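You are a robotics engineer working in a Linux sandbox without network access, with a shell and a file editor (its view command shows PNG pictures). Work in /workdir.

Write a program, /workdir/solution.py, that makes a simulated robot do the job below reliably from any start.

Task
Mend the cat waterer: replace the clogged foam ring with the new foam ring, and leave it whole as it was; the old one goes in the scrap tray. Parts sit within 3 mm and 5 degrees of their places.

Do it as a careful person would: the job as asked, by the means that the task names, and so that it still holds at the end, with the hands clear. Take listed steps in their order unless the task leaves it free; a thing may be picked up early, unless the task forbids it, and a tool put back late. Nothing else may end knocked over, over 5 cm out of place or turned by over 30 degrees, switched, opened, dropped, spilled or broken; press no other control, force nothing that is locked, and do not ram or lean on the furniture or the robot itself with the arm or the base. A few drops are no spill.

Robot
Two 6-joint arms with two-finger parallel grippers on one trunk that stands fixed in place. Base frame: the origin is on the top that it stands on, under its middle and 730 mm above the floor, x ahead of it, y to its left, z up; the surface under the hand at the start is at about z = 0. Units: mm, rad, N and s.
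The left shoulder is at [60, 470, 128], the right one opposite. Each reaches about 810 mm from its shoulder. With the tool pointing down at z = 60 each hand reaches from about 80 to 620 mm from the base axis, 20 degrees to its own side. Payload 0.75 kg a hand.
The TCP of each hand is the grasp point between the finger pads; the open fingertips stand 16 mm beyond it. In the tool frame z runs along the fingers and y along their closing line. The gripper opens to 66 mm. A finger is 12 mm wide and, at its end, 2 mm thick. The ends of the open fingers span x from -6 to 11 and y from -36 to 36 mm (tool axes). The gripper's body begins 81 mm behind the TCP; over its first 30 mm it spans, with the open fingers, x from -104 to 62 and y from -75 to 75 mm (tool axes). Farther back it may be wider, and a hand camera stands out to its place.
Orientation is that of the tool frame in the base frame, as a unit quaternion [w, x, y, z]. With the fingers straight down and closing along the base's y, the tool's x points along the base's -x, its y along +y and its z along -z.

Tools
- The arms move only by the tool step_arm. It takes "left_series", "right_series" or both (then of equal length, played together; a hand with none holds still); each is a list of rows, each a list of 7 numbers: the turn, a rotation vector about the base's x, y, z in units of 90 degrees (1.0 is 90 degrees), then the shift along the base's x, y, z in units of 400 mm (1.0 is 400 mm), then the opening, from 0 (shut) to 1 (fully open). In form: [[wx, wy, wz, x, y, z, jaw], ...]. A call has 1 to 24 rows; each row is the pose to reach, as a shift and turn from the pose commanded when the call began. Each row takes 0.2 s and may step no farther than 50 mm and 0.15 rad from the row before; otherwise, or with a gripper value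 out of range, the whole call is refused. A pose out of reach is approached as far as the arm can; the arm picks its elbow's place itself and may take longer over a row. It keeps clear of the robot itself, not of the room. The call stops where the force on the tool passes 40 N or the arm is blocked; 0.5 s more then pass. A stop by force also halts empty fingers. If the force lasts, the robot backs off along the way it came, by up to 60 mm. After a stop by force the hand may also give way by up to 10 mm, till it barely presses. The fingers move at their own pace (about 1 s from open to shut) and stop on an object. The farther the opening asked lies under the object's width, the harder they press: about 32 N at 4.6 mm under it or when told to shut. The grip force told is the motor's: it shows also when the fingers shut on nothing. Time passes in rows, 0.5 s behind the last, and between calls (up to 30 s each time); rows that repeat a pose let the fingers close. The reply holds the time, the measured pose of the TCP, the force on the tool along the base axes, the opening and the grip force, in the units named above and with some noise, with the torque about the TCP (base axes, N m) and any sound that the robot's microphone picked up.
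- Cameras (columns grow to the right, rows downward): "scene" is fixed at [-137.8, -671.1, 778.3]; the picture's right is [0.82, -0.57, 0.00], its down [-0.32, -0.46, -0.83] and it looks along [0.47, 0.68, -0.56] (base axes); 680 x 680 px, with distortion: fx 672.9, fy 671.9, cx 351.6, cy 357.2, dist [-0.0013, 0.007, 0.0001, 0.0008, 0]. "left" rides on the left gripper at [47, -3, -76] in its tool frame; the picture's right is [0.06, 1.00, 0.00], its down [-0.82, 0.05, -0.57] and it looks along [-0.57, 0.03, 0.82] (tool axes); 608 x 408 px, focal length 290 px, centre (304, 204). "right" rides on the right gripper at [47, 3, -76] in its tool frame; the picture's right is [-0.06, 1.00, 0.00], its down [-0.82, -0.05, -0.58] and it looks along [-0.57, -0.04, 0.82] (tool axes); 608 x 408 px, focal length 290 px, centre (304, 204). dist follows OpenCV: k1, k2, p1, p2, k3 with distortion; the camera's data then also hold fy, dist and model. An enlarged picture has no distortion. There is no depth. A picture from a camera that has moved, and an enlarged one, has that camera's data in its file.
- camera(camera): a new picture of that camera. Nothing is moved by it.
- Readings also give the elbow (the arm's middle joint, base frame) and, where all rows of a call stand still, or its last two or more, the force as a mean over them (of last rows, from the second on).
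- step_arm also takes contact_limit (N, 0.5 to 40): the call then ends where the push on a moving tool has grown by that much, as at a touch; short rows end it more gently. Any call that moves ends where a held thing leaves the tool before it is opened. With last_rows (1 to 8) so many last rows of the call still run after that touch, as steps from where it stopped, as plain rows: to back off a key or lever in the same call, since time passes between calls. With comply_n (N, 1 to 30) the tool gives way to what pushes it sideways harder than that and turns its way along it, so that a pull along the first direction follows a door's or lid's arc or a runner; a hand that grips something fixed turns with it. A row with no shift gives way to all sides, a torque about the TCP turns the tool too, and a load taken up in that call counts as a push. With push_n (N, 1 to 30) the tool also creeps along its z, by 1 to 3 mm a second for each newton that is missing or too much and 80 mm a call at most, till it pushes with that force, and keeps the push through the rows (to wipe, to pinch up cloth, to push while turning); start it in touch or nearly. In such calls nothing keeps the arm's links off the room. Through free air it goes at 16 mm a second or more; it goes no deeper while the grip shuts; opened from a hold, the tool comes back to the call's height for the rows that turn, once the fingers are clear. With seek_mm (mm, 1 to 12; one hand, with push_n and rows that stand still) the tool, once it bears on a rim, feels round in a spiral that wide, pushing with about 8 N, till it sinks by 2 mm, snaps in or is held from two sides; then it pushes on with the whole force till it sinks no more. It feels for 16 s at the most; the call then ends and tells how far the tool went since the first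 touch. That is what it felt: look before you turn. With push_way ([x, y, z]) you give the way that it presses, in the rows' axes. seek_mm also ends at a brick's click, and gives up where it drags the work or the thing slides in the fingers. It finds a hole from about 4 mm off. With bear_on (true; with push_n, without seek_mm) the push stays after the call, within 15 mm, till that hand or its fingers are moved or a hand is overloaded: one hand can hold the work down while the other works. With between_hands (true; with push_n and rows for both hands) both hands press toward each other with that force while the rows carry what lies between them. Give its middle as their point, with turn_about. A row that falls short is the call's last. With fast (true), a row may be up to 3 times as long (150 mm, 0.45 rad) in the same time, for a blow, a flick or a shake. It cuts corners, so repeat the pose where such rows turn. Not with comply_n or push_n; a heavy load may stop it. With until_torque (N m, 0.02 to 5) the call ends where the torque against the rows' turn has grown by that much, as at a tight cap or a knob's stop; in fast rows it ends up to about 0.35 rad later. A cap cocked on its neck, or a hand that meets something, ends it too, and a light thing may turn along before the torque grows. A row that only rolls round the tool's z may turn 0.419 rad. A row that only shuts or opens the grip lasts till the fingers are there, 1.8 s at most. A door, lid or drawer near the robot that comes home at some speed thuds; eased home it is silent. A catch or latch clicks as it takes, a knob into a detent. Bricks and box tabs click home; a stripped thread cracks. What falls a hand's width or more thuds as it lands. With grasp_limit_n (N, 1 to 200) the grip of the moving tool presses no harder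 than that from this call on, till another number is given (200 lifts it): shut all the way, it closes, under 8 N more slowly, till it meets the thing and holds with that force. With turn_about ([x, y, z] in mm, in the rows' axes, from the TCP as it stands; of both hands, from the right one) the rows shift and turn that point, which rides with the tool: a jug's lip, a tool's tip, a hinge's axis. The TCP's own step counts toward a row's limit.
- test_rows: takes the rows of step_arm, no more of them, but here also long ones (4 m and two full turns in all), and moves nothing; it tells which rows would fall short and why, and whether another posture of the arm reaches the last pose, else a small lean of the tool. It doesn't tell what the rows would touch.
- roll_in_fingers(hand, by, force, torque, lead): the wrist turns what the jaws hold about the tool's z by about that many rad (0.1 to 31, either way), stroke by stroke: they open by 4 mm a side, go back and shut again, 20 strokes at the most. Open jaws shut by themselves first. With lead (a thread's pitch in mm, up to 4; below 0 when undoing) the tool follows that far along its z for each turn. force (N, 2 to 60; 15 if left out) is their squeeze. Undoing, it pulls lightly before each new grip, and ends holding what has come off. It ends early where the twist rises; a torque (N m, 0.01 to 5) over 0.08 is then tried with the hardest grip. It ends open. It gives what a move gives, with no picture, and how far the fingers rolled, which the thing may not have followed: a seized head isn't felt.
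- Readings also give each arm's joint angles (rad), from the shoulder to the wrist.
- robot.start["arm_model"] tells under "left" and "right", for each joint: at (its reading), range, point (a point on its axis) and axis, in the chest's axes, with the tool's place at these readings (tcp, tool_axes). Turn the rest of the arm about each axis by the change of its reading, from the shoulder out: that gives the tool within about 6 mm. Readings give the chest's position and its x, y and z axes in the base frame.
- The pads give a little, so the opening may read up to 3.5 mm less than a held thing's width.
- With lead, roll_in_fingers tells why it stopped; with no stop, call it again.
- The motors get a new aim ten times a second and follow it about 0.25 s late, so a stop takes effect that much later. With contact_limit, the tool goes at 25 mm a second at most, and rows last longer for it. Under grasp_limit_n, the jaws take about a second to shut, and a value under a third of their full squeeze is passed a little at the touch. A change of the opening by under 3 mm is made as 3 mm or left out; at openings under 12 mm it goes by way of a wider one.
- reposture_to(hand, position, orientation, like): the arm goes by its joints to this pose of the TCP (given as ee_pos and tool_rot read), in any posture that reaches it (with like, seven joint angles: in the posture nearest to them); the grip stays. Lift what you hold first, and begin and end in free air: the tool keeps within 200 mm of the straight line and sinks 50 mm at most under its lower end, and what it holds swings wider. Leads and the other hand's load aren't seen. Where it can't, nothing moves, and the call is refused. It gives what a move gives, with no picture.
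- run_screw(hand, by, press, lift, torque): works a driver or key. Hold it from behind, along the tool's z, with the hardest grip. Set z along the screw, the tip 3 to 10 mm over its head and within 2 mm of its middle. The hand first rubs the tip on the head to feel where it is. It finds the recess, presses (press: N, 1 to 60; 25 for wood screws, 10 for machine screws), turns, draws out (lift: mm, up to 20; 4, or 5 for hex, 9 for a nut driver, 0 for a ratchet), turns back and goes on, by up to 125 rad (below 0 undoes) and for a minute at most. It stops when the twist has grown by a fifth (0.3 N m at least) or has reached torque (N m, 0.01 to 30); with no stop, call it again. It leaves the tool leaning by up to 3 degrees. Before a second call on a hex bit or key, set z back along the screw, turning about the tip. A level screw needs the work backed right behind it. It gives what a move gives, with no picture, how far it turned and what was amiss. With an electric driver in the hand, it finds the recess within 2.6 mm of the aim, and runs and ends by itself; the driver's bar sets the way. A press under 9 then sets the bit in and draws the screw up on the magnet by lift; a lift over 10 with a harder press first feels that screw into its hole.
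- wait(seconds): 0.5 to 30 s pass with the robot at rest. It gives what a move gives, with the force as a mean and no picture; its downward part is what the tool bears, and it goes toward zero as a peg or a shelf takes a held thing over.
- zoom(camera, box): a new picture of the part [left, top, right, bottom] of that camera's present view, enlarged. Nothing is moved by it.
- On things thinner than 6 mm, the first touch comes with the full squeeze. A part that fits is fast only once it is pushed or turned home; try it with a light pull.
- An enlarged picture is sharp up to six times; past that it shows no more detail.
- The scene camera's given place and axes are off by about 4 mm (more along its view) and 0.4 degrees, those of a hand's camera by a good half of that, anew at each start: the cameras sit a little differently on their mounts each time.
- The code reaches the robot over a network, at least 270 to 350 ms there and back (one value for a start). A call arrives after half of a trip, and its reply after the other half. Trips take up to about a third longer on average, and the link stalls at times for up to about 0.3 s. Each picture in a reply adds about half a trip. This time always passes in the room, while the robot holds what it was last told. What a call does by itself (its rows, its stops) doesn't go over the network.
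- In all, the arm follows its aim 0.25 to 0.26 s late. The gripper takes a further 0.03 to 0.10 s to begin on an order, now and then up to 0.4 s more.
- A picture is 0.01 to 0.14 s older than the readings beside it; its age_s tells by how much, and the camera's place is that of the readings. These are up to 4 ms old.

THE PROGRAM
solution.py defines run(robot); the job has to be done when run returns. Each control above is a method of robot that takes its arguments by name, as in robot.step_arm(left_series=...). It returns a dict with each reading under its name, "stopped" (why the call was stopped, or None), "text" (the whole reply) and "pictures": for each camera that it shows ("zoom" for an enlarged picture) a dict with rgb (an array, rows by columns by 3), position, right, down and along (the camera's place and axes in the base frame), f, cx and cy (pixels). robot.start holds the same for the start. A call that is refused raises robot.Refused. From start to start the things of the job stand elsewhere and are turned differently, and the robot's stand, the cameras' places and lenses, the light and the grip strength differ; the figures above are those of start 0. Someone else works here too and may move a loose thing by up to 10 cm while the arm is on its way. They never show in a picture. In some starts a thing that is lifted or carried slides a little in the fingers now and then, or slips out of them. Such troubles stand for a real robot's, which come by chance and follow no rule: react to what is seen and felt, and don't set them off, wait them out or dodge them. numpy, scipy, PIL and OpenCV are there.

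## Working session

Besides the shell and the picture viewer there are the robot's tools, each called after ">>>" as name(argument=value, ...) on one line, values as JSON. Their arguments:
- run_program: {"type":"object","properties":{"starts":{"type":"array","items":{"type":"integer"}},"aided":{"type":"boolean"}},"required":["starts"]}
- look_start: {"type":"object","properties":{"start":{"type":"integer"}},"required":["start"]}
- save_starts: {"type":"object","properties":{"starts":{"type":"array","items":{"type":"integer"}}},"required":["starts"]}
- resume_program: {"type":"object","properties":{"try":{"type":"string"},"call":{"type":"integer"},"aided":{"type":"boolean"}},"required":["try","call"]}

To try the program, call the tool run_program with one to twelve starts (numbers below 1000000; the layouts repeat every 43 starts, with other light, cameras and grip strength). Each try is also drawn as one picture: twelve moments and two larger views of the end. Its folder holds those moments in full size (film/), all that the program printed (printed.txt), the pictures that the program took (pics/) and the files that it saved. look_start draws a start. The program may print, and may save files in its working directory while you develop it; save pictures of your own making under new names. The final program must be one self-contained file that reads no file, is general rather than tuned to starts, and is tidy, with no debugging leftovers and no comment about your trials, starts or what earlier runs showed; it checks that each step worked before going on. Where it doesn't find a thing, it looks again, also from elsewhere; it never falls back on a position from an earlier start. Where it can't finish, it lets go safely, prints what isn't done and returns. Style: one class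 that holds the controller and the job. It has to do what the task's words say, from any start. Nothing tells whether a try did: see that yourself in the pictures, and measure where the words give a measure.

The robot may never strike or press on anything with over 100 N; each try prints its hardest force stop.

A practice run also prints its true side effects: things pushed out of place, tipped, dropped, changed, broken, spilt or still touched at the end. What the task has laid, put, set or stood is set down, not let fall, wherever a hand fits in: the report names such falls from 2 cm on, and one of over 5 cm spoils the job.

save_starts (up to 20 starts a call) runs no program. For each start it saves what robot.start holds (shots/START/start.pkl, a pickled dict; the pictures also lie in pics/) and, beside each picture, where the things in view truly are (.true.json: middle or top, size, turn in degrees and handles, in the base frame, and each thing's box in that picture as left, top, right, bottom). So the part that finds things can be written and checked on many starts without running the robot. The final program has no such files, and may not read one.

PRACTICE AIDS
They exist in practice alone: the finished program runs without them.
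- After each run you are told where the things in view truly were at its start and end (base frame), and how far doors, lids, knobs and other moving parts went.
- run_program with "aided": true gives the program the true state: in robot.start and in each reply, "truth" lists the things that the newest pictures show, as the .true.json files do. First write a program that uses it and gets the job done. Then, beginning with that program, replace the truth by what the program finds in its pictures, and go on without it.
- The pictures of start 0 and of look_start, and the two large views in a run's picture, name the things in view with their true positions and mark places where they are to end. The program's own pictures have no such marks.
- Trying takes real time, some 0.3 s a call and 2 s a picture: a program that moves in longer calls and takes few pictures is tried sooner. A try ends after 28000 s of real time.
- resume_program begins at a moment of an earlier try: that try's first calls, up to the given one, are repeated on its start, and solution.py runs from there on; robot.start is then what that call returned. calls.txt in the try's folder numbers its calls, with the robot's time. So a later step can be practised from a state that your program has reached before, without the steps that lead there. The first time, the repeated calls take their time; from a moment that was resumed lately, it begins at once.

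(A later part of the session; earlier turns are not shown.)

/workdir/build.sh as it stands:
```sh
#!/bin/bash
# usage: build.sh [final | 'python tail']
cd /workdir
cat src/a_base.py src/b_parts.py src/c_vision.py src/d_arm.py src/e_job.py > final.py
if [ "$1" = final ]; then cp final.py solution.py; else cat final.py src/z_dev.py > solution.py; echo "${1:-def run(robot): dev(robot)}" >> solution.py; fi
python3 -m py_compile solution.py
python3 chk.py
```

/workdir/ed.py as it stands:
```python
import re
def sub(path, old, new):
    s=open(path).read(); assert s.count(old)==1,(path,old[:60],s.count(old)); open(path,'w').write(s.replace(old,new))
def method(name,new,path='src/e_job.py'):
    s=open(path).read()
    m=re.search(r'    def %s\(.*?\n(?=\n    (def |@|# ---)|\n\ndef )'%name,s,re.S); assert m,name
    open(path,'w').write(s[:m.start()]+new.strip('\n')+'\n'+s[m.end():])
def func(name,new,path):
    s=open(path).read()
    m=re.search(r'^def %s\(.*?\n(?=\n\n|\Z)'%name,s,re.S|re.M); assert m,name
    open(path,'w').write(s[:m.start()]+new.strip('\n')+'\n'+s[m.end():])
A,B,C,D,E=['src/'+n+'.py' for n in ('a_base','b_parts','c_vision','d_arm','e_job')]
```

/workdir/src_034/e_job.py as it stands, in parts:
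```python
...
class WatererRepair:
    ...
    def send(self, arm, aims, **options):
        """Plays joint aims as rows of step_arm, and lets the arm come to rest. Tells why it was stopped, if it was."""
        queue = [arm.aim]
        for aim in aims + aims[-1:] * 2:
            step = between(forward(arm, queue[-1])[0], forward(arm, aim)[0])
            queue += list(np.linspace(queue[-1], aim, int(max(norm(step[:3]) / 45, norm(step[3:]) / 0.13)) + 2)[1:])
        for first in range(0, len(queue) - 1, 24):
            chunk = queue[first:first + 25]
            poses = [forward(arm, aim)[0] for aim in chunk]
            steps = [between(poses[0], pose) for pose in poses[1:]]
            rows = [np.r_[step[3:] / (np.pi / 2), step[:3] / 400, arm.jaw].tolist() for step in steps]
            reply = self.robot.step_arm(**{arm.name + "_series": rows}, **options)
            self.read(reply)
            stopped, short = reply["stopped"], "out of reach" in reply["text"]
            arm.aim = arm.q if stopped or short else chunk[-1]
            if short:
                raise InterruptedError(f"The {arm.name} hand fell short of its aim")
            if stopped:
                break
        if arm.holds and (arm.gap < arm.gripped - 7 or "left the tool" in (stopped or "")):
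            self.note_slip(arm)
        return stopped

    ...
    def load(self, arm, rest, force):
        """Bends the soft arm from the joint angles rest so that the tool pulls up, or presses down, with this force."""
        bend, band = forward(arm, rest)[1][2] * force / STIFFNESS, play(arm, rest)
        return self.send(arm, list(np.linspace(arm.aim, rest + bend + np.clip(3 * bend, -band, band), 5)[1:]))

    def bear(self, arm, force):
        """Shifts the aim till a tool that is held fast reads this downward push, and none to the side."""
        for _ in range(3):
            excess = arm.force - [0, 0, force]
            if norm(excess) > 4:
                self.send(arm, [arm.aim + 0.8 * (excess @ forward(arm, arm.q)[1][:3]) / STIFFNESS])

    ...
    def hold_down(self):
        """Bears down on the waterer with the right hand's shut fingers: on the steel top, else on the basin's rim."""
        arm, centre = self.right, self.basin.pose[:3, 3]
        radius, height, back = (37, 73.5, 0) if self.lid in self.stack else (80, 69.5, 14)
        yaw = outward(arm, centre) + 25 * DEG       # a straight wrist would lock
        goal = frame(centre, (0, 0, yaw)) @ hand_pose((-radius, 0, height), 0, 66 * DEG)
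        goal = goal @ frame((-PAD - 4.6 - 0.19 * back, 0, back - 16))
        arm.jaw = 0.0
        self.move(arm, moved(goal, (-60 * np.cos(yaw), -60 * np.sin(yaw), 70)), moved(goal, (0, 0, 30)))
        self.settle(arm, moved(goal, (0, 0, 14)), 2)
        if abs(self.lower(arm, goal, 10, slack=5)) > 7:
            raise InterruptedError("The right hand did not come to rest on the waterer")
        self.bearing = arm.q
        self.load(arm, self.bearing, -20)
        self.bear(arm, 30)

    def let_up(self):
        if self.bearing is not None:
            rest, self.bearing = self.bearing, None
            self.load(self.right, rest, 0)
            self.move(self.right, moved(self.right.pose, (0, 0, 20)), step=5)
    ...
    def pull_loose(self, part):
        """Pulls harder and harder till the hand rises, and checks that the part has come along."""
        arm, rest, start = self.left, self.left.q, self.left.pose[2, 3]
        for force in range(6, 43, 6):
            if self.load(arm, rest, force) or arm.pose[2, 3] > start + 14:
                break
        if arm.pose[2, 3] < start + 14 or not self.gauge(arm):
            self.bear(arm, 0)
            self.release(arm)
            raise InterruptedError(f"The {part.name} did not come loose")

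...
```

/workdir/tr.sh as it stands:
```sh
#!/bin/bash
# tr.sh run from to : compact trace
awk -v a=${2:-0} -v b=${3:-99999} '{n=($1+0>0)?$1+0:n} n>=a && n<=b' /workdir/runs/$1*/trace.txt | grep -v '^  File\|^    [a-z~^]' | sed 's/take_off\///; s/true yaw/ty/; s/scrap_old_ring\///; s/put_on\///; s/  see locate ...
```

```bash
cd /workdir && cat > e1.py <<'E'
from ed import *
sub(E,'''            arm.aim = arm.q if stopped or short else chunk[-1]
            if short:''','''            arm.aim = arm.q if stopped or short else chunk[-1]
            for other in self.arms:
                if f"({other.name} hand)" in (stopped or ""):
                    other.aim = other.q
            if short:''')
sub(E,'''        radius, height, back = (37, 73.5, 0) if self.lid in self.stack else (80, 69.5, 14)
''','''        radius, height, back = (37, 73.5, 0) if self.lid in self.stack else (80, 69.5, 14)
''')
sub(E,'''        self.bearing = arm.q
        self.load(arm, self.bearing, -20)
        self.bear(arm, 30)
''','''        self.bearing = arm.q
        self.bear_down()

    def bear_down(self):
        force = 28 if self.lid in self.stack else 24
        self.load(self.right, self.bearing, 10 - force)
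        self.bear(self.right, force)
''')
sub(E,'''            if self.load(arm, rest, force) or arm.pose[2, 3] > start + 14:
                break
''','''            self.load(arm, rest, force)
            if arm.pose[2, 3] > start + 14:
                break
            if self.right.force[2] < 12:        # a jolt has made the other hand give way
                self.bear_down()
''')
sub(E,'arm.aim + 0.8 * (excess','arm.aim + 0.6 * (excess')
E
python3 e1.py && ./build.sh && ./tr.sh 034_start31 140 175; ./tr.sh 034_start31 245 275
```

```text
140 L put_aside/stand_at/set_down/release/rise [138.8 38.6 151.2] F [-0.11, -0.09, -1.83] gap 35.4 0.0 stops so far: 1, the hardest at 44 N
141 see riser tube [133.3 42.8 -8.6] [0.4 -0.2 0. ] q 0.57 err [1.1 1.4 -19.6] ty -90.0 tilt 0
141 see riser tube [133.4 42.7 -8.3] [0.3 -0.3 0.6] q 0.58 err [1.1 1.3 -19.3] ty -90.0 tilt 0
142 L find_scrap_tray/travel [256. 415.7 288.5] F [0.53, -0.04, -1.94] gap 65.6 0.1 stops so far: 1, the hardest at 44 N
144 L take/find/travel [323. 148.3 123.2] F [0.2, 0.03, 0.97] gap 65.6 0.0 stops so far: 1, the hardest at 44 N
145 see waterer [362.5 150.4 8.1] [0.1 0.2 0. ] q 0.61 err [1.6 0.4 -0.9] ty -90.0 tilt 0
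145 ref waterer [362.5 150.5 8.1] [0.1 0.1 0. ] q 0.61 err [1.5 0.4 -0.9] ty -90.0 tilt 0
145 see clogged foam ring [367.8 145.1 7.7] [-0.1 -0.3 -0. ] q 0.76 err [1.7 0.1 -1.3] ty -91.0 tilt 0
146 L take/grasp/travel [369.2 146.6 86.5] F [0.1, -0.64, 1.22] gap 65.6 0.1 stops so far: 1, the hardest at 44 N
147 see waterer [362.5 150.6 8.7] [-0.1 0.2 0.1] q 0.61 err [1.6 0.6 -0.3] ty -90.0 tilt 0
147 ref waterer [362.5 150.6 8.7] [-0.1 0.3 0.2] q 0.61 err [1.7 0.6 -0.3] ty -90.0 tilt 0
147 see clogged foam ring [367.8 145.3 8.2] [-0.1 0.1 0. ] q 0.71 err [1.8 0.3 -0.8] ty -91.0 tilt 0
148 L take/grasp/settle [370.7 145.4 72. ] F [0.06, -0.54, 1.2] gap 65.6 0.0 stops so far: 1, the hardest at 44 N
149 L take/grasp/lower [370.1 146. 43.4] F [0.51, -0.31, 1.17] gap 65.6 0.0 stops so far: 1, the hardest at 44 N
150 L take/grasp/set_jaw [370. 145.8 41.9] F [0.05, -0.48, 2.78] gap 52.1 1.1 row 2: the held thing left the tool; the command stops so far: 1, the hardest at 44 N
151 L take/grasp/rise [369.1 146.4 61.1] F [-0.3, 0.0, -2.8] gap 52.4 0.1 row 3: the held thing left the tool; the command stops so far: 1, the hardest at 44 N
!! The clogged foam ring slipped from the fingers.
152 L withdraw/set_jaw [369.3 147.1 61.4] F [-0.62, 0.61, 0.05] gap 65.9 0.1 stops so far: 1, the hardest at 44 N
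153 L withdraw/rise [370.5 145.7 185.2] F [0.07, -0.22, -1.33] gap 65.9 0.0 stops so far: 1, the hardest at 44 N
154 R withdraw/set_jaw [317.9 -179.5 250.8] F [-0.26, -0.28, -0.29] gap 65.6 0.2 stops so far: 1, the hardest at 44 N
155 R withdraw/rise [318. -179.5 250.8] F [-1.0, -0.84, -0.95] gap 65.6 0.1 stops so far: 1, the hardest at 44 N
156 L find_scrap_tray/travel [252.4 416.1 291.1] F [1.86, -0.53, 1.77] gap 65.9 0.0 stops so far: 1, the hardest at 44 N
158 L take/find/travel [321.1 150.5 125.1] F [0.22, -0.52, 1.07] gap 65.9 0.1 stops so far: 1, the hardest at 44 N
159 see waterer [362.5 150.6 8. ] [0.1 0. 0. ] q 0.58 err [1.5 0.6 -1. ] ty -90.0 tilt 0
159 ref waterer [362.5 150.6 7.9] [0.1 -0. 0.1] q 0.58 err [1.5 0.6 -1.1] ty -90.0 tilt 0
159 see clogged foam ring [368.2 146.6 7.6] [0.1 -0.2 -0. ] q 0.77 err [2.1 0.6 -1.4] ty -105.0 tilt 0
160 L take/grasp/travel [371.2 147.8 84.8] F [-0.02, -0.09, 1.23] gap 65.9 0.0 stops so far: 1, the hardest at 44 N
161 see waterer [362.5 150.3 8.7] [-0.1 0.1 0.1] q 0.60 err [1.6 0.3 -0.3] ty -90.0 tilt 0
161 ref waterer [362.6 150.3 8.7] [-0.1 0.2 0.2] q 0.60 err [1.7 0.4 -0.3] ty -90.0 tilt 0
161 see clogged foam ring [368.2 146.4 8.2] [0. 0. 0.] q 0.74 err [2.2 0.4 -0.8] ty -105.0 tilt 0
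162 L take/grasp/settle [372. 146.4 70.4] F [0.28, -0.75, 1.14] gap 65.9 0.1 stops so far: 1, the hardest at 44 N
163 L take/grasp/lower [369.9 147.5 42.2] F [0.6, -0.2, 1.38] gap 65.9 0.1 stops so far: 1, the hardest at 44 N
164 L take/grasp/settle [371. 146.7 40.4] F [-2.17, 2.55, 0.06] gap 65.9 0.1 stops so far: 1, the hardest at 44 N
165 L take/grasp/set_jaw [371.3 146.4 41.1] F [-1.65, 2.18, -0.16] gap 54.0 0.7 stops so far: 1, the hardest at 44 N
166 L take/grasp/rise [371.9 143.7 137. ] F [0.21, -0.23, -2.09] gap 54.0 0.5 stops so far: 1, the hardest at 44 N
167 L stand_at/set_down/travel [313.6 417.2 77.1] F [0.31, 0.36, 1.04] gap 54.0 0.6 stops so far: 1, the hardest at 44 N
168 see clogged foam ring [310.4 416.6 45.5] [-0.6 -0.4 1.2] q 0.57 err [1.3 -1.2 0.5] ty -106.0 tilt 1
168 see clogged foam ring [308.3 416.3 46.9] [-1.3 2. 4.9] q 0.62 err [0.1 -1.2 1.9] ty -106.0 tilt 1
169 L stand_at/set_down [314.8 413.3 47.8] F [0.32, -0.06, 1.64] gap 54.0 0.6 stops so far: 1, the hardest at 44 N
170 L stand_at/set_down/lower [315.6 415.8 28.9] F [0.1, 1.7, 8.1] gap 54.0 0.5 row 8: touch
171 L stand_at/set_down/release/set_jaw [315.6 416.3 29. ] F [-0.63, 0.19, 0.59] gap 65.9 0.0 stops so far: 1, the hardest at 44 N
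172 L stand_at/set_down/release/rise [311.9 416.4 84.5] F [0.05, 0.36, -2.4] gap 65.9 0.0 stops so far: 1, the hardest at 44 N
173 see clogged foam ring [312.8 414.2 6.8] [-0. -0.3 -0.4] q 0.74 err [1.7 -0.8 -0.2] ty -107.0 tilt 0
174 L find_scrap_tray/travel [255.4 413.8 281.5] F [0.35, 0.09, -1.66] gap 65.9 0.0 stops so far: 1, the hardest at 44 N
245 see waterer [361. 149.4 7.7] [0. 0.1 0. ] q 0.62 err [1.1 -0.6 -1.3] ty -90.0 tilt 0
245 ref waterer [361. 149.4 7.7] [0. 0.2 0. ] q 0.63 err [1.1 -0.6 -1.3] ty -90.0 tilt 0
245 see riser tube [360.5 149.4 8.5] [-0.1 0.2 -0. ] q 0.61 err [0.7 -0.6 -17.5] ty -91.0 tilt 0
246 L take/find/travel [182.8 276.2 135.4] F [-0.06, 0.17, 1.26] gap 65.6 0.0 stops so far: 1, the hardest at 44 N
247 see filter tray [224.6 273.9 -41.7] [0.1 -0.1 -10.1] q 0.82 err [-0.5 0.8 -0.7] ty -90.0 tilt 0
248 L take/grasp/travel [228. 273.3 84.6] F [0.27, -0.5, 1.22] gap 65.6 0.0 stops so far: 1, the hardest at 44 N
249 see filter tray [225.5 274.2 -41.7] [0.1 -0.1 -10. ] q 0.78 err [0.4 1.1 -0.7] ty -90.0 tilt 0
250 L take/grasp/settle [228.3 273.3 69.6] F [0.02, -0.31, 1.42] gap 51.6 0.1 stops so far: 1, the hardest at 44 N
251 L take/grasp/lower [228.5 274.6 39.7] F [-0.11, -0.08, 1.36] gap 51.6 0.0 stops so far: 1, the hardest at 44 N
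252 L take/grasp/set_jaw [228.3 274.4 39.2] F [0.19, 0.83, 3.24] gap 30.5 33.1 stops so far: 1, the hardest at 44 N
253 L take/grasp/rise [228. 274.1 79.5] F [-0.2, -1.5, -2.4] gap 0.0 23.0 row 5: the held thing left the tool; the command stops so far: 1, the hardest at 44 N
!! The filter tray slipped from the fingers.
254 L withdraw/set_jaw [228. 274.3 79.7] F [0.14, 0.4, 0.1] gap 20.0 0.1 stops so far: 1, the hardest at 44 N
255 L withdraw/rise [228.3 273.9 186.7] F [-0.11, -0.24, -2.17] gap 20.0 0.1 stops so far: 1, the hardest at 44 N
256 R withdraw/set_jaw [313.6 -175.3 245. ] F [-0.08, -0.47, -0.05] gap 65.9 0.1 stops so far: 1, the hardest at 44 N
257 R withdraw/rise [313.8 -175.2 245.1] F [-0.29, -0.59, 0.28] gap 65.9 0.0 stops so far: 1, the hardest at 44 N
258 L find/travel [320.8 147.8 199.2] F [-2.05, 2.13, -1.52] gap 65.6 0.0 stops so far: 1, the hardest at 44 N
259 see waterer [361.2 149.4 7.8] [-0. 0.1 0. ] q 0.66 err [1.3 -0.5 -1.2] ty -90.0 tilt 0
259 ref waterer [361.1 149.4 7.8] [-0. 0.2 0. ] q 0.67 err [1.2 -0.5 -1.2] ty -90.0 tilt 0
259 see riser tube [360.9 149.3 7.9] [-0.1 0.2 -0. ] q 0.66 err [1.1 -0.6 -18.1] ty -91.0 tilt 0
260 L take/find/travel [185.6 274.4 140.4] F [-0.29, -0.11, 1.37] gap 65.6 0.2 stops so far: 1, the hardest at 44 N
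261 see filter tray [225.6 276. -41.7] [0.1 -0.1 -5.4] q 0.80 err [-0.5 0.9 -0.7] ty -86.0 tilt 0
262 L take/grasp/travel [227.9 276.2 84.6] F [-0.14, -0.27, 1.3] gap 65.6 0.1 stops so far: 1, the hardest at 44 N
263 see filter tray [226.7 276.2 -41.6] [0.1 -0.1 -5.3] q 0.81 err [0.6 1.1 -0.6] ty -86.0 tilt 0
264 L take/grasp/settle [228.7 276.3 68.2] F [-0.1, -0.39, 1.65] gap 51.6 0.1 stops so far: 1, the hardest at 44 N
265 L take/grasp/lower [229.5 276.3 42.2] F [0.25, -0.09, 1.5] gap 51.6 0.1 stops so far: 1, the hardest at 44 N
266 L take/grasp/set_jaw [229.4 276.4 41.8] F [-0.22, -0.75, 2.51] gap 30.5 32.8 stops so far: 1, the hardest at 44 N
267 L take/grasp/rise [229.5 275.1 176.9] F [0.23, -0.37, -2.22] gap 30.2 33.2 stops so far: 1, the hardest at 44 N
268 L put_in/insert/travel [366. 149.4 167.1] F [-2.89, 2.86, -2.02] gap 30.2 32.7 stops so far: 1, the hardest at 44 N
269 see filter tray [361.7 150.5 83.6] [0.4 1. -9.7] q 0.80 err [0.9 -1. -0.4] ty -90.0 tilt 1
270 L put_in/insert/settle [364. 147.7 174. ] F [2.68, -2.67, -0.38] gap 30.2 33.1 stops so far: 1, the hardest at 44 N
271 L put_in/insert/settle [364.5 149.7 170.8] F [0.33, -0.61, 0.75] gap 30.2 32.6 stops so far: 1, the hardest at 44 N
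272 L put_in/insert/settle [364.5 149.7 170.1] F [-0.36, 0.49, 0.35] gap 30.2 32.5 stops so far: 1, the hardest at 44 N
273 L put_in/insert/settle [364.5 147.9 169.3] F [-2.68, 2.77, -1.86] gap 30.2 32.9 stops so far: 1, the hardest at 44 N
274 L put_in/insert/lower [363.5 150.8 94.2] F [0.48, -0.74, 1.12] gap 30.2 32.8 stops so far: 1, the hardest at 44 N
275 L put_in/insert/settle [363.6 150. 91.9] F [-2.31, 3.12, 1.77] gap 30.2 32.2 stops so far: 1, the hardest at 44 N
```

```bash
cd /workdir && ./tr.sh 034_start38 255 280
```

```text
255 L put_in/release/rise [360.7 158.3 166.5] F [0.26, -0.06, -2.3] gap 35.4 0.0 
256 L put_in/sits/find/travel [321. 155.8 207.8] F [2.75, -3.65, 1.17] gap 66.0 0.0 
257 see waterer [360.9 157.2 7.9] [-0.1 0.2 0. ] q 0.61 err [1. 6.3 -1.1] ty -91.0 tilt 0
257 ref waterer [360.9 157.2 7.9] [-0.1 0.2 0. ] q 0.64 err [1. 6.2 -1.1] ty -91.0 tilt 0
257 see riser tube [360.6 157.1 8.6] [-0.1 0.1 -0.1] q 0.62 err [0.7 6.3 -0.9] ty -92.0 tilt 0
258 L take/find/travel [180.1 277.7 137.6] F [0.3, -0.22, 1.57] gap 66.0 0.1 
259 see filter tray [221.6 276.5 -40.5] [-0.1 -0.1 -8.9] q 0.81 err [-2.5 4.7 0.5] ty -89.0 tilt 0
260 L take/grasp/travel [225. 277.3 84.6] F [-0.25, -0.11, 1.34] gap 66.0 0.0 
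261 see filter tray [220.8 276.8 -41.4] [-0. 0.1 -9. ] q 0.79 err [-3.1 4.9 -0.4] ty -89.0 tilt 0
262 L take/grasp/settle [224.3 276.6 71.3] F [0.19, -0.28, 1.89] gap 52.0 0.1 
263 L take/grasp/lower [222.8 276.6 40. ] F [0.29, -0.23, 1.51] gap 52.0 0.0 
264 L take/grasp/set_jaw [223. 276.7 39.7] F [0.29, 0.35, 2.16] gap 30.4 33.0 
265 L take/grasp/rise [223.2 277. 117.8] F [0.4, -1.0, -2.3] gap 0.0 25.6 row 9: the held thing left the tool; the command
!! The filter tray slipped from the fingers.
266 L withdraw/set_jaw [223.2 277. 117.9] F [-0.54, 0.51, -0.19] gap 20.0 0.0 
267 L withdraw/rise [224.1 277.3 186.2] F [0.57, -0.22, -2.12] gap 20.0 0.2 
268 R withdraw/set_jaw [310.2 -170. 250.5] F [0.02, 0.2, -0.3] gap 66.0 0.0 
269 R withdraw/rise [310.5 -169.8 250.6] F [-0.14, -0.43, 0.51] gap 66.0 0.1 
270 L find/travel [319.9 155.2 200.3] F [-2.33, 2.84, -1.64] gap 66.0 0.1 
271 see waterer [360.8 157.3 7.7] [-0. 0.2 0. ] q 0.63 err [0.9 6.3 -1.3] ty -91.0 tilt 0
271 ref waterer [360.8 157.2 7.7] [-0.1 0.2 0. ] q 0.67 err [0.9 6.3 -1.3] ty -91.0 tilt 0
271 see riser tube [360.6 157.2 7.8] [-0.1 0.2 -0. ] q 0.64 err [0.9 6.3 -1.7] ty -92.0 tilt 0
272 L take/find/travel [181.4 281. 139.7] F [-0.15, -0.24, 1.5] gap 66.0 0.0 
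273 see filter tray [220.9 278.2 -40.6] [-0.1 -0.1 -4.2] q 0.79 err [-2.2 4.4 0.4] ty -85.0 tilt 0
274 L take/grasp/travel [225.3 277.9 85.3] F [0.06, -0.19, 1.64] gap 66.0 0.0 
275 see filter tray [219.9 278.6 -41.5] [-0.1 0.1 -4.3] q 0.78 err [-3. 4.6 -0.5] ty -85.0 tilt 0
276 L take/grasp/settle [222.1 279. 70.8] F [0.07, 0.31, 1.99] gap 52.0 0.0 
277 L take/grasp/lower [223.4 277.8 40.1] F [0.0, -0.33, 1.82] gap 52.0 0.0 
278 L take/grasp/set_jaw [223.5 277.7 40. ] F [0.25, -0.62, 3.4] gap 30.6 33.6 
279 L take/grasp/rise [223.8 279.2 176.6] F [0.09, -0.57, -2.79] gap 30.4 33.1 
280 L put_in/insert/travel [363.4 155.5 165.4] F [-3.08, 3.46, -2.17] gap 30.4 33.0 
```

>>> run_program(starts=[41,42,43,44,45,46,47,48,49,50,51,52])

```text
start 41: the program ran to its end; ended at 807 s after 373 calls; force stops 0; side effects: none; picture: runs/035_start41/film.png
truly, at the start (base frame, mm): new foam ring middle [250.0, -82.0, 25.0], turned 126.0 degrees; filter tray middle [360.0, 150.0, 77.0], turned -90.0 degrees; carbon filter middle [360.0, 150.0, 77.0], turned -90.0 degrees; steel top middle [360.0, 150.0, 91.0], turned -90.0 degrees; riser tube middle [360.0, 150.0, 90.0], turned -90.0 degrees; flower spout middle [360.0, 150.0, 131.0], turned -90.0 degrees; scrap top [310.0, 420.0, 13.0], turned -90.0 degrees; scrap tray middle [310.0, 420.0, 22.0], turned -90.0 degrees; red shorts middle [304.0, -429.0, 34.0], its own corners (two of the hem, then the upper outer ends) [[258.0, -419.0, 1.0], [267.0, -548.0, 1.0], [371.0, -547.0, 5.0], [397.0, -399.0, 2.0]], the middle of its top edge [324.0, -505.0, 1.0], 18% lying open; waterer basin middle [360.0, 150.0, 44.0], turned -90.0 degrees; grey project board middle [360.0, 150.0, 5.0], turned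 -90.0 degrees; address label middle [240.0, 660.0, 77.0], turned -90.0 degrees; label feeder middle [266.0, 660.0, 40.0], turned -90.0 degrees; toy fish middle [97.0, 615.0, 13.0], turned -5.0 degrees; cat waterer leaflet middle [657.0, 150.0, 133.0], turned -90.0 degrees
truly, at the end (base frame, mm): filter tray middle [363.0, 150.0, 77.0], turned -93.0 degrees; carbon filter middle [363.0, 150.0, 77.0], turned -87.0 degrees; steel top middle [363.0, 150.0, 91.0], turned -90.0 degrees; flower spout middle [363.0, 151.0, 131.0], turned -90.0 degrees; clogged foam ring middle [308.0, 418.0, 29.0], turned -92.0 degrees; scrap top [310.0, 420.0, 13.0], turned -90.0 degrees; scrap tray middle [310.0, 420.0, 22.0], turned -90.0 degrees; red shorts middle [304.0, -429.0, 34.0], its own corners (two of the hem, then the upper outer ends) [[258.0, -419.0, 1.0], [267.0, -548.0, 1.0], [371.0, -547.0, 5.0], [397.0, -399.0, 2.0]], the middle of its top edge [324.0, -505.0, 1.0], 18% lying open; waterer basin middle [363.0, 151.0, 44.0], turned -92.0 degrees; grey project board middle [360.0, 150.0, 5.0], turned -90.0 degrees; address label middle [240.0, 660.0, 77.0], turned -90.0 degrees; label feeder middle [266.0, 660.0, 40.0], turned -90.0 degrees; cat waterer leaflet middle [657.0, 150.0, 133.0], turned -90.0 degrees; toy fish middle [97.0, 615.0, 13.0], turned -5.0 degrees
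truly, parts that move: small brown carton right top flap turns from 90 (shut) to 0 (open) degrees: -0 at the start, -0 to -0 on the way, -0 at the end; small brown carton back top flap turns from 90 (shut) to 0 (open) degrees: 0 at the start, 0 to 0 on the way, 0 at the end
The new foam ring slipped from the fingers.
The riser tube is not in its place.
The waterer is mended.
calls 373 time 806.8

start 42: the program ran to its end; ended at 705 s after 324 calls; force stops 0; side effects: none; picture: runs/035_start42/film.png
truly, at the start (base frame, mm): new foam ring middle [277.0, -59.0, 25.0], turned 25.0 degrees; filter tray middle [360.0, 150.0, 77.0], turned -90.0 degrees; steel top middle [360.0, 150.0, 91.0], turned -90.0 degrees; flower spout middle [360.0, 150.0, 131.0], turned -90.0 degrees; scrap top [310.0, 420.0, 13.0], turned -90.0 degrees; scrap tray middle [310.0, 420.0, 22.0], turned -90.0 degrees; red shorts middle [304.0, -429.0, 34.0], its own corners (two of the hem, then the upper outer ends) [[258.0, -419.0, 1.0], [267.0, -548.0, 1.0], [371.0, -547.0, 5.0], [397.0, -399.0, 2.0]], the middle of its top edge [324.0, -505.0, 1.0], 18% lying open; waterer basin middle [360.0, 150.0, 44.0], turned -90.0 degrees; address label middle [240.0, 660.0, 77.0], turned -90.0 degrees; grey project board middle [360.0, 150.0, 5.0], turned -90.0 degrees; label feeder middle [266.0, 660.0, 40.0], turned -90.0 degrees; cat waterer leaflet middle [657.0, 150.0, 133.0], turned -90.0 degrees
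truly, at the end (base frame, mm): filter tray middle [360.0, 149.0, 77.0], turned -90.0 degrees; carbon filter middle [361.0, 149.0, 77.0], turned -90.0 degrees; steel top middle [361.0, 149.0, 91.0], turned -90.0 degrees; flower spout middle [360.0, 150.0, 131.0], turned -90.0 degrees; clogged foam ring middle [310.0, 416.0, 29.0], turned -91.0 degrees; scrap top [310.0, 420.0, 13.0], turned -90.0 degrees; scrap tray middle [310.0, 420.0, 22.0], turned -90.0 degrees; red shorts middle [304.0, -429.0, 34.0], its own corners (two of the hem, then the upper outer ends) [[258.0, -419.0, 1.0], [267.0, -548.0, 1.0], [371.0, -547.0, 5.0], [397.0, -399.0, 2.0]], the middle of its top edge [324.0, -505.0, 1.0], 18% lying open; waterer basin middle [360.0, 150.0, 44.0], turned -90.0 degrees; address label middle [240.0, 660.0, 77.0], turned -90.0 degrees; grey project board middle [360.0, 150.0, 5.0], turned -90.0 degrees; label feeder middle [266.0, 660.0, 40.0], turned -90.0 degrees; cat waterer leaflet middle [657.0, 150.0, 133.0], turned -90.0 degrees
The new foam ring is no longer where it was.
The waterer is mended.
calls 324 time 704.9

start 43: the program ran to its end; ended at 794 s after 362 calls; force stops 0; side effects: none; picture: runs/035_start43/film.png
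truly, at the start (base frame, mm): new foam ring middle [234.0, -57.0, 25.0], turned 121.0 degrees; filter tray middle [360.0, 150.0, 77.0], turned -90.0 degrees; carbon filter middle [360.0, 150.0, 77.0], turned -90.0 degrees; steel top middle [360.0, 150.0, 91.0], turned -90.0 degrees; riser tube middle [360.0, 150.0, 90.0], turned -90.0 degrees; flower spout middle [360.0, 150.0, 131.0], turned -90.0 degrees; scrap top [310.0, 420.0, 13.0], turned -90.0 degrees; scrap tray middle [310.0, 420.0, 22.0], turned -90.0 degrees; red shorts middle [304.0, -429.0, 34.0], its own corners (two of the hem, then the upper outer ends) [[258.0, -419.0, 1.0], [267.0, -548.0, 1.0], [371.0, -547.0, 5.0], [397.0, -399.0, 2.0]], the middle of its top edge [324.0, -505.0, 1.0], 18% lying open; address label middle [240.0, 660.0, 77.0], turned -90.0 degrees; label feeder middle [266.0, 660.0, 40.0], turned -90.0 degrees; waterer basin middle [360.0, 150.0, 44.0], turned -90.0 degrees; toy fish middle [97.0, 615.0, 13.0], turned -5.0 degrees; grey project board middle [360.0, 150.0, 5.0], turned -90.0 degrees; treat box middle [98.0, 705.0, 18.0], turned -87.0 degrees
truly, at the end (base frame, mm): filter tray middle [360.0, 151.0, 77.0], turned -87.0 degrees; carbon filter middle [360.0, 151.0, 77.0], turned -90.0 degrees; steel top middle [361.0, 150.0, 91.0], turned -90.0 degrees; flower spout middle [360.0, 150.0, 131.0], turned -135.0 degrees; clogged foam ring middle [309.0, 420.0, 29.0], turned -94.0 degrees; scrap top [310.0, 420.0, 13.0], turned -90.0 degrees; red shorts middle [304.0, -429.0, 34.0], its own corners (two of the hem, then the upper outer ends) [[258.0, -419.0, 1.0], [267.0, -548.0, 1.0], [371.0, -547.0, 5.0], [397.0, -399.0, 2.0]], the middle of its top edge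 [324.0, -505.0, 1.0], 18% lying open; scrap tray middle [310.0, 420.0, 22.0], turned -90.0 degrees; address label middle [240.0, 660.0, 77.0], turned -90.0 degrees; label feeder middle [266.0, 660.0, 40.0], turned -90.0 degrees; waterer basin middle [360.0, 150.0, 44.0], turned -90.0 degrees; toy fish middle [97.0, 615.0, 13.0], turned -5.0 degrees; grey project board middle [360.0, 150.0, 5.0], turned -90.0 degrees
truly, parts that move: small brown carton right top flap turns from 90 (shut) to 0 (open) degrees: -0 at the start, -0 to -0 on the way, -0 at the end
The filter tray slipped from the fingers.
The clogged foam ring slipped from the fingers.
The new foam ring slipped from the fingers.
The new foam ring slipped from the fingers.
The flower spout is no longer where it was.
The waterer is mended.
calls 362 time 794.1

start 44: the program ran to its end; ended at 733 s after 310 calls; force stops 0; side effects: none; picture: runs/035_start44/film.png
truly, at the start (base frame, mm): new foam ring middle [261.0, -11.0, 25.0], turned -179.0 degrees; filter tray middle [360.0, 200.0, 77.0], turned -90.0 degrees; carbon filter middle [360.0, 200.0, 77.0], turned -90.0 degrees; steel top middle [360.0, 200.0, 91.0], turned -90.0 degrees; riser tube middle [360.0, 200.0, 90.0], turned -90.0 degrees; flower spout middle [360.0, 200.0, 131.0], turned -90.0 degrees; scrap top [310.0, 470.0, 13.0], turned -90.0 degrees; scrap tray middle [310.0, 470.0, 22.0], turned -90.0 degrees; red shorts middle [304.0, -379.0, 34.0], its own corners (two of the hem, then the upper outer ends) [[258.0, -369.0, 1.0], [267.0, -498.0, 1.0], [371.0, -497.0, 5.0], [397.0, -349.0, 2.0]], the middle of its top edge [324.0, -455.0, 1.0], 18% lying open; waterer basin middle [360.0,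 200.0, 44.0], turned -90.0 degrees; grey project board middle [360.0, 200.0, 5.0], turned -90.0 degrees; address label middle [240.0, 710.0, 77.0], turned -90.0 degrees; label feeder middle [266.0, 710.0, 40.0], turned -90.0 degrees; toy fish middle [97.0, 665.0, 13.0], turned -5.0 degrees
truly, at the end (base frame, mm): filter tray middle [360.0, 200.0, 77.0], turned -90.0 degrees; carbon filter middle [360.0, 201.0, 77.0], turned -90.0 degrees; steel top middle [361.0, 200.0, 91.0], turned -90.0 degrees; flower spout middle [360.0, 200.0, 131.0], turned -90.0 degrees; clogged foam ring middle [310.0, 470.0, 29.0], turned -96.0 degrees; scrap top [310.0, 470.0, 13.0], turned -90.0 degrees; scrap tray middle [310.0, 470.0, 22.0], turned -90.0 degrees; red shorts middle [304.0, -379.0, 34.0], its own corners (two of the hem, then the upper outer ends) [[258.0, -369.0, 1.0], [267.0, -498.0, 1.0], [371.0, -497.0, 5.0], [397.0, -349.0, 2.0]], the middle of its top edge [324.0, -455.0, 1.0], 18% lying open; waterer basin middle [360.0, 200.0, 44.0], turned -90.0 degrees; grey project board middle [360.0, 200.0, 5.0], turned -90.0 degrees; address label middle [240.0, 710.0, 77.0], turned -90.0 degrees; label feeder middle [266.0, 710.0, 40.0], turned -90.0 degrees; toy fish middle [97.0, 665.0, 13.0], turned -5.0 degrees
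The filter tray slipped from the fingers.
The filter tray has fallen over.
The waterer is mended.
calls 310 time 732.8

start 45: the program ran to its end; ended at 714 s after 330 calls; force stops 0; side effects: none; picture: runs/035_start45/film.png
truly, at the start (base frame, mm): new foam ring middle [229.0, -66.0, 25.0], turned 131.0 degrees; filter tray middle [360.0, 150.0, 77.0], turned -90.0 degrees; carbon filter middle [360.0, 150.0, 77.0], turned -90.0 degrees; steel top middle [360.0, 150.0, 91.0], turned -90.0 degrees; riser tube middle [360.0, 150.0, 90.0], turned -90.0 degrees; flower spout middle [360.0, 150.0, 131.0], turned -90.0 degrees; scrap top [310.0, 420.0, 13.0], turned -90.0 degrees; red shorts middle [304.0, -429.0, 34.0], its own corners (two of the hem, then the upper outer ends) [[258.0, -419.0, 1.0], [267.0, -548.0, 1.0], [371.0, -547.0, 5.0], [397.0, -399.0, 2.0]], the middle of its top edge [324.0, -505.0, 1.0], 18% lying open; scrap tray middle [310.0, 420.0, 22.0], turned -90.0 degrees; address label middle [240.0, 660.0, 77.0], turned -90.0 degrees; label feeder middle [266.0, 660.0, 40.0], turned -90.0 degrees; waterer basin middle [360.0, 150.0, 44.0], turned -90.0 degrees; grey project board middle [360.0, 150.0, 5.0], turned -90.0 degrees; toy fish middle [97.0, 615.0, 13.0], turned -5.0 degrees
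truly, at the end (base frame, mm): filter tray middle [359.0, 152.0, 77.0], turned -91.0 degrees; carbon filter middle [359.0, 153.0, 77.0], turned -90.0 degrees; steel top middle [359.0, 153.0, 91.0], turned -90.0 degrees; flower spout middle [358.0, 152.0, 131.0], turned -89.0 degrees; clogged foam ring middle [310.0, 421.0, 29.0], turned -91.0 degrees; scrap top [310.0, 420.0, 13.0], turned -90.0 degrees; red shorts middle [304.0, -429.0, 34.0], its own corners (two of the hem, then the upper outer ends) [[258.0, -419.0, 1.0], [267.0, -548.0, 1.0], [371.0, -547.0, 5.0], [397.0, -399.0, 2.0]], the middle of its top edge [324.0, -505.0, 1.0], 18% lying open; scrap tray middle [310.0, 420.0, 22.0], turned -90.0 degrees; address label middle [240.0, 660.0, 77.0], turned -90.0 degrees; label feeder middle [266.0, 660.0, 40.0], turned -90.0 degrees; waterer basin middle [358.0, 152.0, 44.0], turned -90.0 degrees; toy fish middle [97.0, 615.0, 13.0], turned -5.0 degrees; grey project board middle [360.0, 150.0, 5.0], turned -90.0 degrees
The new foam ring is no longer where it was.
The new foam ring slipped from the fingers.
The waterer is mended.
calls 330 time 713.6

start 46: the program ran to its end; ended at 618 s after 287 calls; force stops 0; side effects: none; picture: runs/035_start46/film.png
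truly, at the start (base frame, mm): new foam ring middle [230.0, -92.0, 25.0], turned 138.0 degrees; filter tray middle [360.0, 150.0, 77.0], turned -90.0 degrees; carbon filter middle [360.0, 150.0, 77.0], turned -90.0 degrees; steel top middle [360.0, 150.0, 91.0], turned -90.0 degrees; flower spout middle [360.0, 150.0, 131.0], turned -90.0 degrees; scrap top [310.0, 420.0, 13.0], turned -90.0 degrees; red shorts middle [304.0, -429.0, 34.0], its own corners (two of the hem, then the upper outer ends) [[258.0, -419.0, 1.0], [267.0, -548.0, 1.0], [371.0, -547.0, 5.0], [397.0, -399.0, 2.0]], the middle of its top edge [324.0, -505.0, 1.0], 18% lying open; scrap tray middle [310.0, 420.0, 22.0], turned -90.0 degrees; waterer basin middle [360.0, 150.0, 44.0], turned -90.0 degrees; grey project board middle [360.0, 150.0, 5.0], turned -90.0 degrees; address label middle [240.0, 660.0, 77.0], turned -90.0 degrees
truly, at the end (base frame, mm): filter tray middle [360.0, 149.0, 77.0], turned -90.0 degrees; carbon filter middle [361.0, 150.0, 77.0], turned -90.0 degrees; steel top middle [361.0, 150.0, 91.0], turned -90.0 degrees; flower spout middle [360.0, 150.0, 131.0], turned -89.0 degrees; clogged foam ring middle [309.0, 417.0, 29.0], turned -93.0 degrees; scrap top [310.0, 420.0, 13.0], turned -90.0 degrees; red shorts middle [304.0, -429.0, 34.0], its own corners (two of the hem, then the upper outer ends) [[258.0, -419.0, 1.0], [267.0, -548.0, 1.0], [371.0, -547.0, 5.0], [397.0, -399.0, 2.0]], the middle of its top edge [324.0, -505.0, 1.0], 18% lying open; scrap tray middle [310.0, 420.0, 22.0], turned -90.0 degrees; waterer basin middle [360.0, 150.0, 44.0], turned -90.0 degrees; grey project board middle [360.0, 150.0, 5.0], turned -90.0 degrees; address label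 middle [240.0, 660.0, 77.0], turned -90.0 degrees
The waterer is mended.
calls 287 time 617.5

start 47: the program ran to its end; ended at 639 s after 288 calls; force stops 0; side effects: none; picture: runs/035_start47/film.png
truly, at the start (base frame, mm): new foam ring middle [247.0, 18.0, 25.0], turned 178.0 degrees; filter tray middle [360.0, 150.0, 77.0], turned -90.0 degrees; carbon filter middle [360.0, 150.0, 77.0], turned -90.0 degrees; steel top middle [360.0, 150.0, 91.0], turned -90.0 degrees; riser tube middle [360.0, 150.0, 90.0], turned -90.0 degrees; flower spout middle [360.0, 150.0, 131.0], turned -90.0 degrees; scrap top [310.0, 420.0, 13.0], turned -90.0 degrees; red shorts middle [304.0, -429.0, 34.0], its own corners (two of the hem, then the upper outer ends) [[258.0, -419.0, 1.0], [267.0, -548.0, 1.0], [371.0, -547.0, 5.0], [397.0, -399.0, 2.0]], the middle of its top edge [324.0, -505.0, 1.0], 18% lying open; scrap tray middle [310.0, 420.0, 22.0], turned -90.0 degrees; waterer basin middle [360.0, 150.0, 44.0], turned -90.0 degrees; grey project board middle [360.0, 150.0, 5.0], turned -90.0 degrees; address label middle [240.0, 660.0, 77.0], turned -90.0 degrees; label feeder middle [266.0, 660.0, 40.0], turned -90.0 degrees
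truly, at the end (base frame, mm): filter tray middle [358.0, 151.0, 77.0], turned -90.0 degrees; carbon filter middle [357.0, 152.0, 77.0], turned -88.0 degrees; steel top middle [358.0, 152.0, 91.0], turned -90.0 degrees; flower spout middle [358.0, 151.0, 131.0], turned -90.0 degrees; clogged foam ring middle [309.0, 420.0, 29.0], turned -89.0 degrees; scrap top [310.0, 420.0, 13.0], turned -90.0 degrees; red shorts middle [304.0, -429.0, 34.0], its own corners (two of the hem, then the upper outer ends) [[258.0, -419.0, 1.0], [267.0, -548.0, 1.0], [371.0, -547.0, 5.0], [397.0, -399.0, 2.0]], the middle of its top edge [324.0, -505.0, 1.0], 18% lying open; scrap tray middle [310.0, 420.0, 22.0], turned -90.0 degrees; waterer basin middle [358.0, 151.0, 44.0], turned -90.0 degrees; grey project board middle [360.0, 150.0, 5.0], turned -90.0 degrees; address label middle [240.0, 660.0, 77.0], turned -90.0 degrees; label feeder middle [266.0, 660.0, 40.0], turned -90.0 degrees
truly, parts that move: small brown carton back top flap turns from 90 (shut) to 0 (open) degrees: 0 at the start, 0 to 0 on the way, 0 at the end; small brown carton back wall turns from 90 (shut) to 0 (open) degrees: 178 at the start, 178 to 178 on the way, 178 at the end
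The waterer is mended.
calls 288 time 639.3

start 48: the program ran to its end; ended at 700 s after 314 calls; force stops 0; side effects: none; picture: runs/035_start48/film.png
truly, at the start (base frame, mm): new foam ring middle [232.0, -107.0, 25.0], turned 72.0 degrees; filter tray middle [360.0, 150.0, 77.0], turned -90.0 degrees; carbon filter middle [360.0, 150.0, 77.0], turned -90.0 degrees; steel top middle [360.0, 150.0, 91.0], turned -90.0 degrees; riser tube middle [360.0, 150.0, 90.0], turned -90.0 degrees; flower spout middle [360.0, 150.0, 131.0], turned -90.0 degrees; scrap top [310.0, 420.0, 13.0], turned -90.0 degrees; scrap tray middle [310.0, 420.0, 22.0], turned -90.0 degrees; red shorts middle [304.0, -429.0, 34.0], its own corners (two of the hem, then the upper outer ends) [[258.0, -419.0, 1.0], [267.0, -548.0, 1.0], [371.0, -547.0, 5.0], [397.0, -399.0, 2.0]], the middle of its top edge [324.0, -505.0, 1.0], 18% lying open; waterer basin middle [360.0, 150.0, 44.0], turned -90.0 degrees; grey project board middle [360.0, 150.0, 5.0], turned -90.0 degrees; address label middle [240.0, 660.0, 77.0], turned -90.0 degrees; label feeder middle [266.0, 660.0, 40.0], turned -90.0 degrees; cat waterer leaflet middle [657.0, 150.0, 133.0], turned -90.0 degrees
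truly, at the end (base frame, mm): filter tray middle [361.0, 150.0, 77.0], turned -90.0 degrees; carbon filter middle [360.0, 150.0, 77.0], turned -90.0 degrees; steel top middle [361.0, 150.0, 91.0], turned -90.0 degrees; flower spout middle [360.0, 150.0, 131.0], turned -90.0 degrees; clogged foam ring middle [309.0, 420.0, 29.0], turned -91.0 degrees; scrap top [310.0, 420.0, 13.0], turned -90.0 degrees; scrap tray middle [310.0, 420.0, 22.0], turned -90.0 degrees; red shorts middle [304.0, -429.0, 34.0], its own corners (two of the hem, then the upper outer ends) [[258.0, -419.0, 1.0], [267.0, -548.0, 1.0], [371.0, -547.0, 5.0], [397.0, -399.0, 2.0]], the middle of its top edge [324.0, -505.0, 1.0], 18% lying open; waterer basin middle [360.0, 150.0, 44.0], turned -90.0 degrees; grey project board middle [360.0, 150.0, 5.0], turned -90.0 degrees; address label middle [240.0, 660.0, 77.0], turned -90.0 degrees; label feeder middle [266.0, 660.0, 40.0], turned -90.0 degrees; cat waterer leaflet middle [657.0, 150.0, 133.0], turned -90.0 degrees
The new foam ring slipped from the fingers.
The waterer is mended.
calls 314 time 699.8

start 49: the program ran to its end; ended at 633 s after 299 calls; force stops 0; side effects: none; picture: runs/035_start49/film.png
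truly, at the start (base frame, mm): new foam ring middle [287.0, -36.0, 25.0], turned 100.0 degrees; filter tray middle [360.0, 200.0, 77.0], turned -90.0 degrees; carbon filter middle [360.0, 200.0, 77.0], turned -90.0 degrees; steel top middle [360.0, 200.0, 91.0], turned -90.0 degrees; riser tube middle [360.0, 200.0, 90.0], turned -90.0 degrees; flower spout middle [360.0, 200.0, 131.0], turned -90.0 degrees; scrap top [310.0, 470.0, 13.0], turned -90.0 degrees; red shorts middle [304.0, -379.0, 34.0], its own corners (two of the hem, then the upper outer ends) [[258.0, -369.0, 1.0], [267.0, -498.0, 1.0], [371.0, -497.0, 5.0], [397.0, -349.0, 2.0]], the middle of its top edge [324.0, -455.0, 1.0], 18% lying open; waterer basin middle [360.0, 200.0, 44.0], turned -90.0 degrees; scrap tray middle [310.0, 470.0, 22.0], turned -90.0 degrees; grey project board middle [360.0, 200.0, 5.0], turned -90.0 degrees; cat waterer leaflet middle [657.0, 200.0, 133.0], turned -90.0 degrees
truly, at the end (base frame, mm): filter tray middle [360.0, 200.0, 77.0], turned -90.0 degrees; carbon filter middle [361.0, 202.0, 77.0], turned -90.0 degrees; steel top middle [361.0, 200.0, 91.0], turned -90.0 degrees; flower spout middle [360.0, 200.0, 131.0], turned -90.0 degrees; clogged foam ring middle [306.0, 470.0, 29.0], turned -90.0 degrees; scrap top [310.0, 470.0, 13.0], turned -90.0 degrees; red shorts middle [304.0, -379.0, 34.0], its own corners (two of the hem, then the upper outer ends) [[258.0, -369.0, 1.0], [267.0, -498.0, 1.0], [371.0, -497.0, 5.0], [397.0, -349.0, 2.0]], the middle of its top edge [324.0, -455.0, 1.0], 18% lying open; waterer basin middle [360.0, 200.0, 44.0], turned -90.0 degrees; scrap tray middle [310.0, 470.0, 22.0], turned -90.0 degrees; grey project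 board middle [360.0, 200.0, 5.0], turned -90.0 degrees; cat waterer leaflet middle [657.0, 200.0, 133.0], turned -90.0 degrees
The waterer is mended.
calls 299 time 633.3

start 50: the program ran to its end; ended at 615 s after 285 calls; force stops 0; side effects: none; picture: runs/035_start50/film.png
truly, at the start (base frame, mm): new foam ring middle [245.0, -12.0, 25.0], turned -108.0 degrees; filter tray middle [360.0, 150.0, 77.0], turned -90.0 degrees; carbon filter middle [360.0, 150.0, 77.0], turned -90.0 degrees; steel top middle [360.0, 150.0, 91.0], turned -90.0 degrees; riser tube middle [360.0, 150.0, 90.0], turned -90.0 degrees; flower spout middle [360.0, 150.0, 131.0], turned -90.0 degrees; scrap top [310.0, 420.0, 13.0], turned -90.0 degrees; scrap tray middle [310.0, 420.0, 22.0], turned -90.0 degrees; red shorts middle [304.0, -429.0, 34.0], its own corners (two of the hem, then the upper outer ends) [[258.0, -419.0, 1.0], [267.0, -548.0, 1.0], [371.0, -547.0, 5.0], [397.0, -399.0, 2.0]], the middle of its top edge [324.0, -505.0, 1.0], 18% lying open; address label middle [240.0, 660.0, 77.0], turned -90.0 degrees; waterer basin middle [360.0, 150.0, 44.0], turned -90.0 degrees; label feeder middle [266.0, 660.0, 40.0], turned -90.0 degrees; grey project board middle [360.0, 150.0, 5.0], turned -90.0 degrees; toy fish middle [97.0, 615.0, 13.0], turned -5.0 degrees
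truly, at the end (base frame, mm): filter tray middle [361.0, 150.0, 77.0], turned -90.0 degrees; carbon filter middle [361.0, 150.0, 77.0], turned -90.0 degrees; steel top middle [362.0, 151.0, 91.0], turned -90.0 degrees; flower spout middle [361.0, 150.0, 131.0], turned -89.0 degrees; clogged foam ring middle [306.0, 419.0, 29.0], turned -90.0 degrees; scrap top [310.0, 420.0, 13.0], turned -90.0 degrees; red shorts middle [304.0, -429.0, 34.0], its own corners (two of the hem, then the upper outer ends) [[258.0, -419.0, 1.0], [267.0, -548.0, 1.0], [371.0, -547.0, 5.0], [397.0, -399.0, 2.0]], the middle of its top edge [324.0, -505.0, 1.0], 18% lying open; scrap tray middle [310.0, 420.0, 22.0], turned -90.0 degrees; address label middle [240.0, 660.0, 77.0], turned -90.0 degrees; waterer basin middle [361.0, 150.0, 44.0], turned -91.0 degrees; label feeder middle [266.0, 660.0, 40.0], turned -90.0 degrees; grey project board middle [360.0, 150.0, 5.0], turned -90.0 degrees; toy fish middle [97.0, 615.0, 13.0], turned -5.0 degrees
The waterer is mended.
calls 285 time 615.3

start 51: the program ran to its end; ended at 652 s after 304 calls; force stops 0; side effects: none; picture: runs/035_start51/film.png
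truly, at the start (base frame, mm): new foam ring middle [281.0, -93.0, 25.0], turned -105.0 degrees; filter tray middle [360.0, 150.0, 77.0], turned -90.0 degrees; carbon filter middle [360.0, 150.0, 77.0], turned -90.0 degrees; steel top middle [360.0, 150.0, 91.0], turned -90.0 degrees; riser tube middle [360.0, 150.0, 90.0], turned -90.0 degrees; flower spout middle [360.0, 150.0, 131.0], turned -90.0 degrees; scrap top [310.0, 420.0, 13.0], turned -90.0 degrees; scrap tray middle [310.0, 420.0, 22.0], turned -90.0 degrees; red shorts middle [304.0, -429.0, 34.0], its own corners (two of the hem, then the upper outer ends) [[258.0, -419.0, 1.0], [267.0, -548.0, 1.0], [371.0, -547.0, 5.0], [397.0, -399.0, 2.0]], the middle of its top edge [324.0, -505.0, 1.0], 18% lying open; waterer basin middle [360.0, 150.0, 44.0], turned -90.0 degrees; grey project board middle [360.0, 150.0, 5.0], turned -90.0 degrees; address label middle [240.0, 660.0, 77.0], turned -90.0 degrees; label feeder middle [266.0, 660.0, 40.0], turned -90.0 degrees; cat waterer leaflet middle [657.0, 150.0, 133.0], turned -90.0 degrees
truly, at the end (base frame, mm): filter tray middle [359.0, 153.0, 77.0], turned -91.0 degrees; carbon filter middle [360.0, 152.0, 77.0], turned -90.0 degrees; steel top middle [359.0, 153.0, 91.0], turned -90.0 degrees; riser tube middle [358.0, 152.0, 90.0], turned -96.0 degrees; flower spout middle [358.0, 152.0, 131.0], turned -90.0 degrees; clogged foam ring middle [308.0, 420.0, 29.0], turned -90.0 degrees; scrap top [310.0, 420.0, 13.0], turned -90.0 degrees; scrap tray middle [310.0, 420.0, 22.0], turned -90.0 degrees; red shorts middle [304.0, -429.0, 34.0], its own corners (two of the hem, then the upper outer ends) [[258.0, -419.0, 1.0], [267.0, -548.0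, 1.0], [371.0, -547.0, 5.0], [397.0, -399.0, 2.0]], the middle of its top edge [324.0, -505.0, 1.0], 18% lying open; waterer basin middle [358.0, 152.0, 44.0], turned -90.0 degrees; grey project board middle [360.0, 150.0, 5.0], turned -90.0 degrees; address label middle [240.0, 660.0, 77.0], turned -90.0 degrees; label feeder middle [266.0, 660.0, 40.0], turned -90.0 degrees; cat waterer leaflet middle [657.0, 150.0, 133.0], turned -90.0 degrees
The waterer is mended.
calls 304 time 652.1

start 52: the program ran to its end; ended at 669 s after 297 calls; force stops 0; side effects: none; picture: runs/035_start52/film.png
truly, at the start (base frame, mm): new foam ring middle [262.0, -53.0, 25.0], turned -179.0 degrees; filter tray middle [360.0, 150.0, 77.0], turned -90.0 degrees; steel top middle [360.0, 150.0, 91.0], turned -90.0 degrees; flower spout middle [360.0, 150.0, 131.0], turned -90.0 degrees; scrap top [310.0, 420.0, 13.0], turned -90.0 degrees; scrap tray middle [310.0, 420.0, 22.0], turned -90.0 degrees; red shorts middle [304.0, -429.0, 34.0], its own corners (two of the hem, then the upper outer ends) [[258.0, -419.0, 1.0], [267.0, -548.0, 1.0], [371.0, -547.0, 5.0], [397.0, -399.0, 2.0]], the middle of its top edge [324.0, -505.0, 1.0], 18% lying open; waterer basin middle [360.0, 150.0, 44.0], turned -90.0 degrees; grey project board middle [360.0, 150.0, 5.0], turned -90.0 degrees; address label middle [240.0, 660.0, 77.0], turned -90.0 degrees; label feeder middle [266.0, 660.0, 40.0], turned -90.0 degrees; cat waterer leaflet middle [657.0, 150.0, 133.0], turned -90.0 degrees; toy fish middle [97.0, 615.0, 13.0], turned -5.0 degrees
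truly, at the end (base frame, mm): filter tray middle [361.0, 150.0, 77.0], turned -90.0 degrees; carbon filter middle [363.0, 150.0, 77.0], turned -90.0 degrees; steel top middle [362.0, 150.0, 91.0], turned -90.0 degrees; flower spout middle [361.0, 150.0, 131.0], turned -89.0 degrees; clogged foam ring middle [312.0, 420.0, 29.0], turned -91.0 degrees; scrap top [310.0, 420.0, 13.0], turned -90.0 degrees; scrap tray middle [310.0, 420.0, 22.0], turned -90.0 degrees; red shorts middle [304.0, -429.0, 34.0], its own corners (two of the hem, then the upper outer ends) [[258.0, -419.0, 1.0], [267.0, -548.0, 1.0], [371.0, -547.0, 5.0], [397.0, -399.0, 2.0]], the middle of its top edge [324.0, -505.0, 1.0], 18% lying open; waterer basin middle [361.0, 150.0, 44.0], turned -90.0 degrees; grey project board middle [360.0, 150.0, 5.0], turned -90.0 degrees; address label middle [240.0, 660.0, 77.0], turned -90.0 degrees; label feeder middle [266.0, 660.0, 40.0], turned -90.0 degrees; cat waterer leaflet middle [657.0, 150.0, 133.0], turned -90.0 degrees
truly, parts that move: small brown carton right top flap turns from 90 (shut) to 0 (open) degrees: -0 at the start, -0 to -0 on the way, -0 at the end; small brown carton back top flap turns from 90 (shut) to 0 (open) degrees: 0 at the start, 0 to 0 on the way, 0 at the end
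The waterer is mended.
calls 297 time 668.3
```

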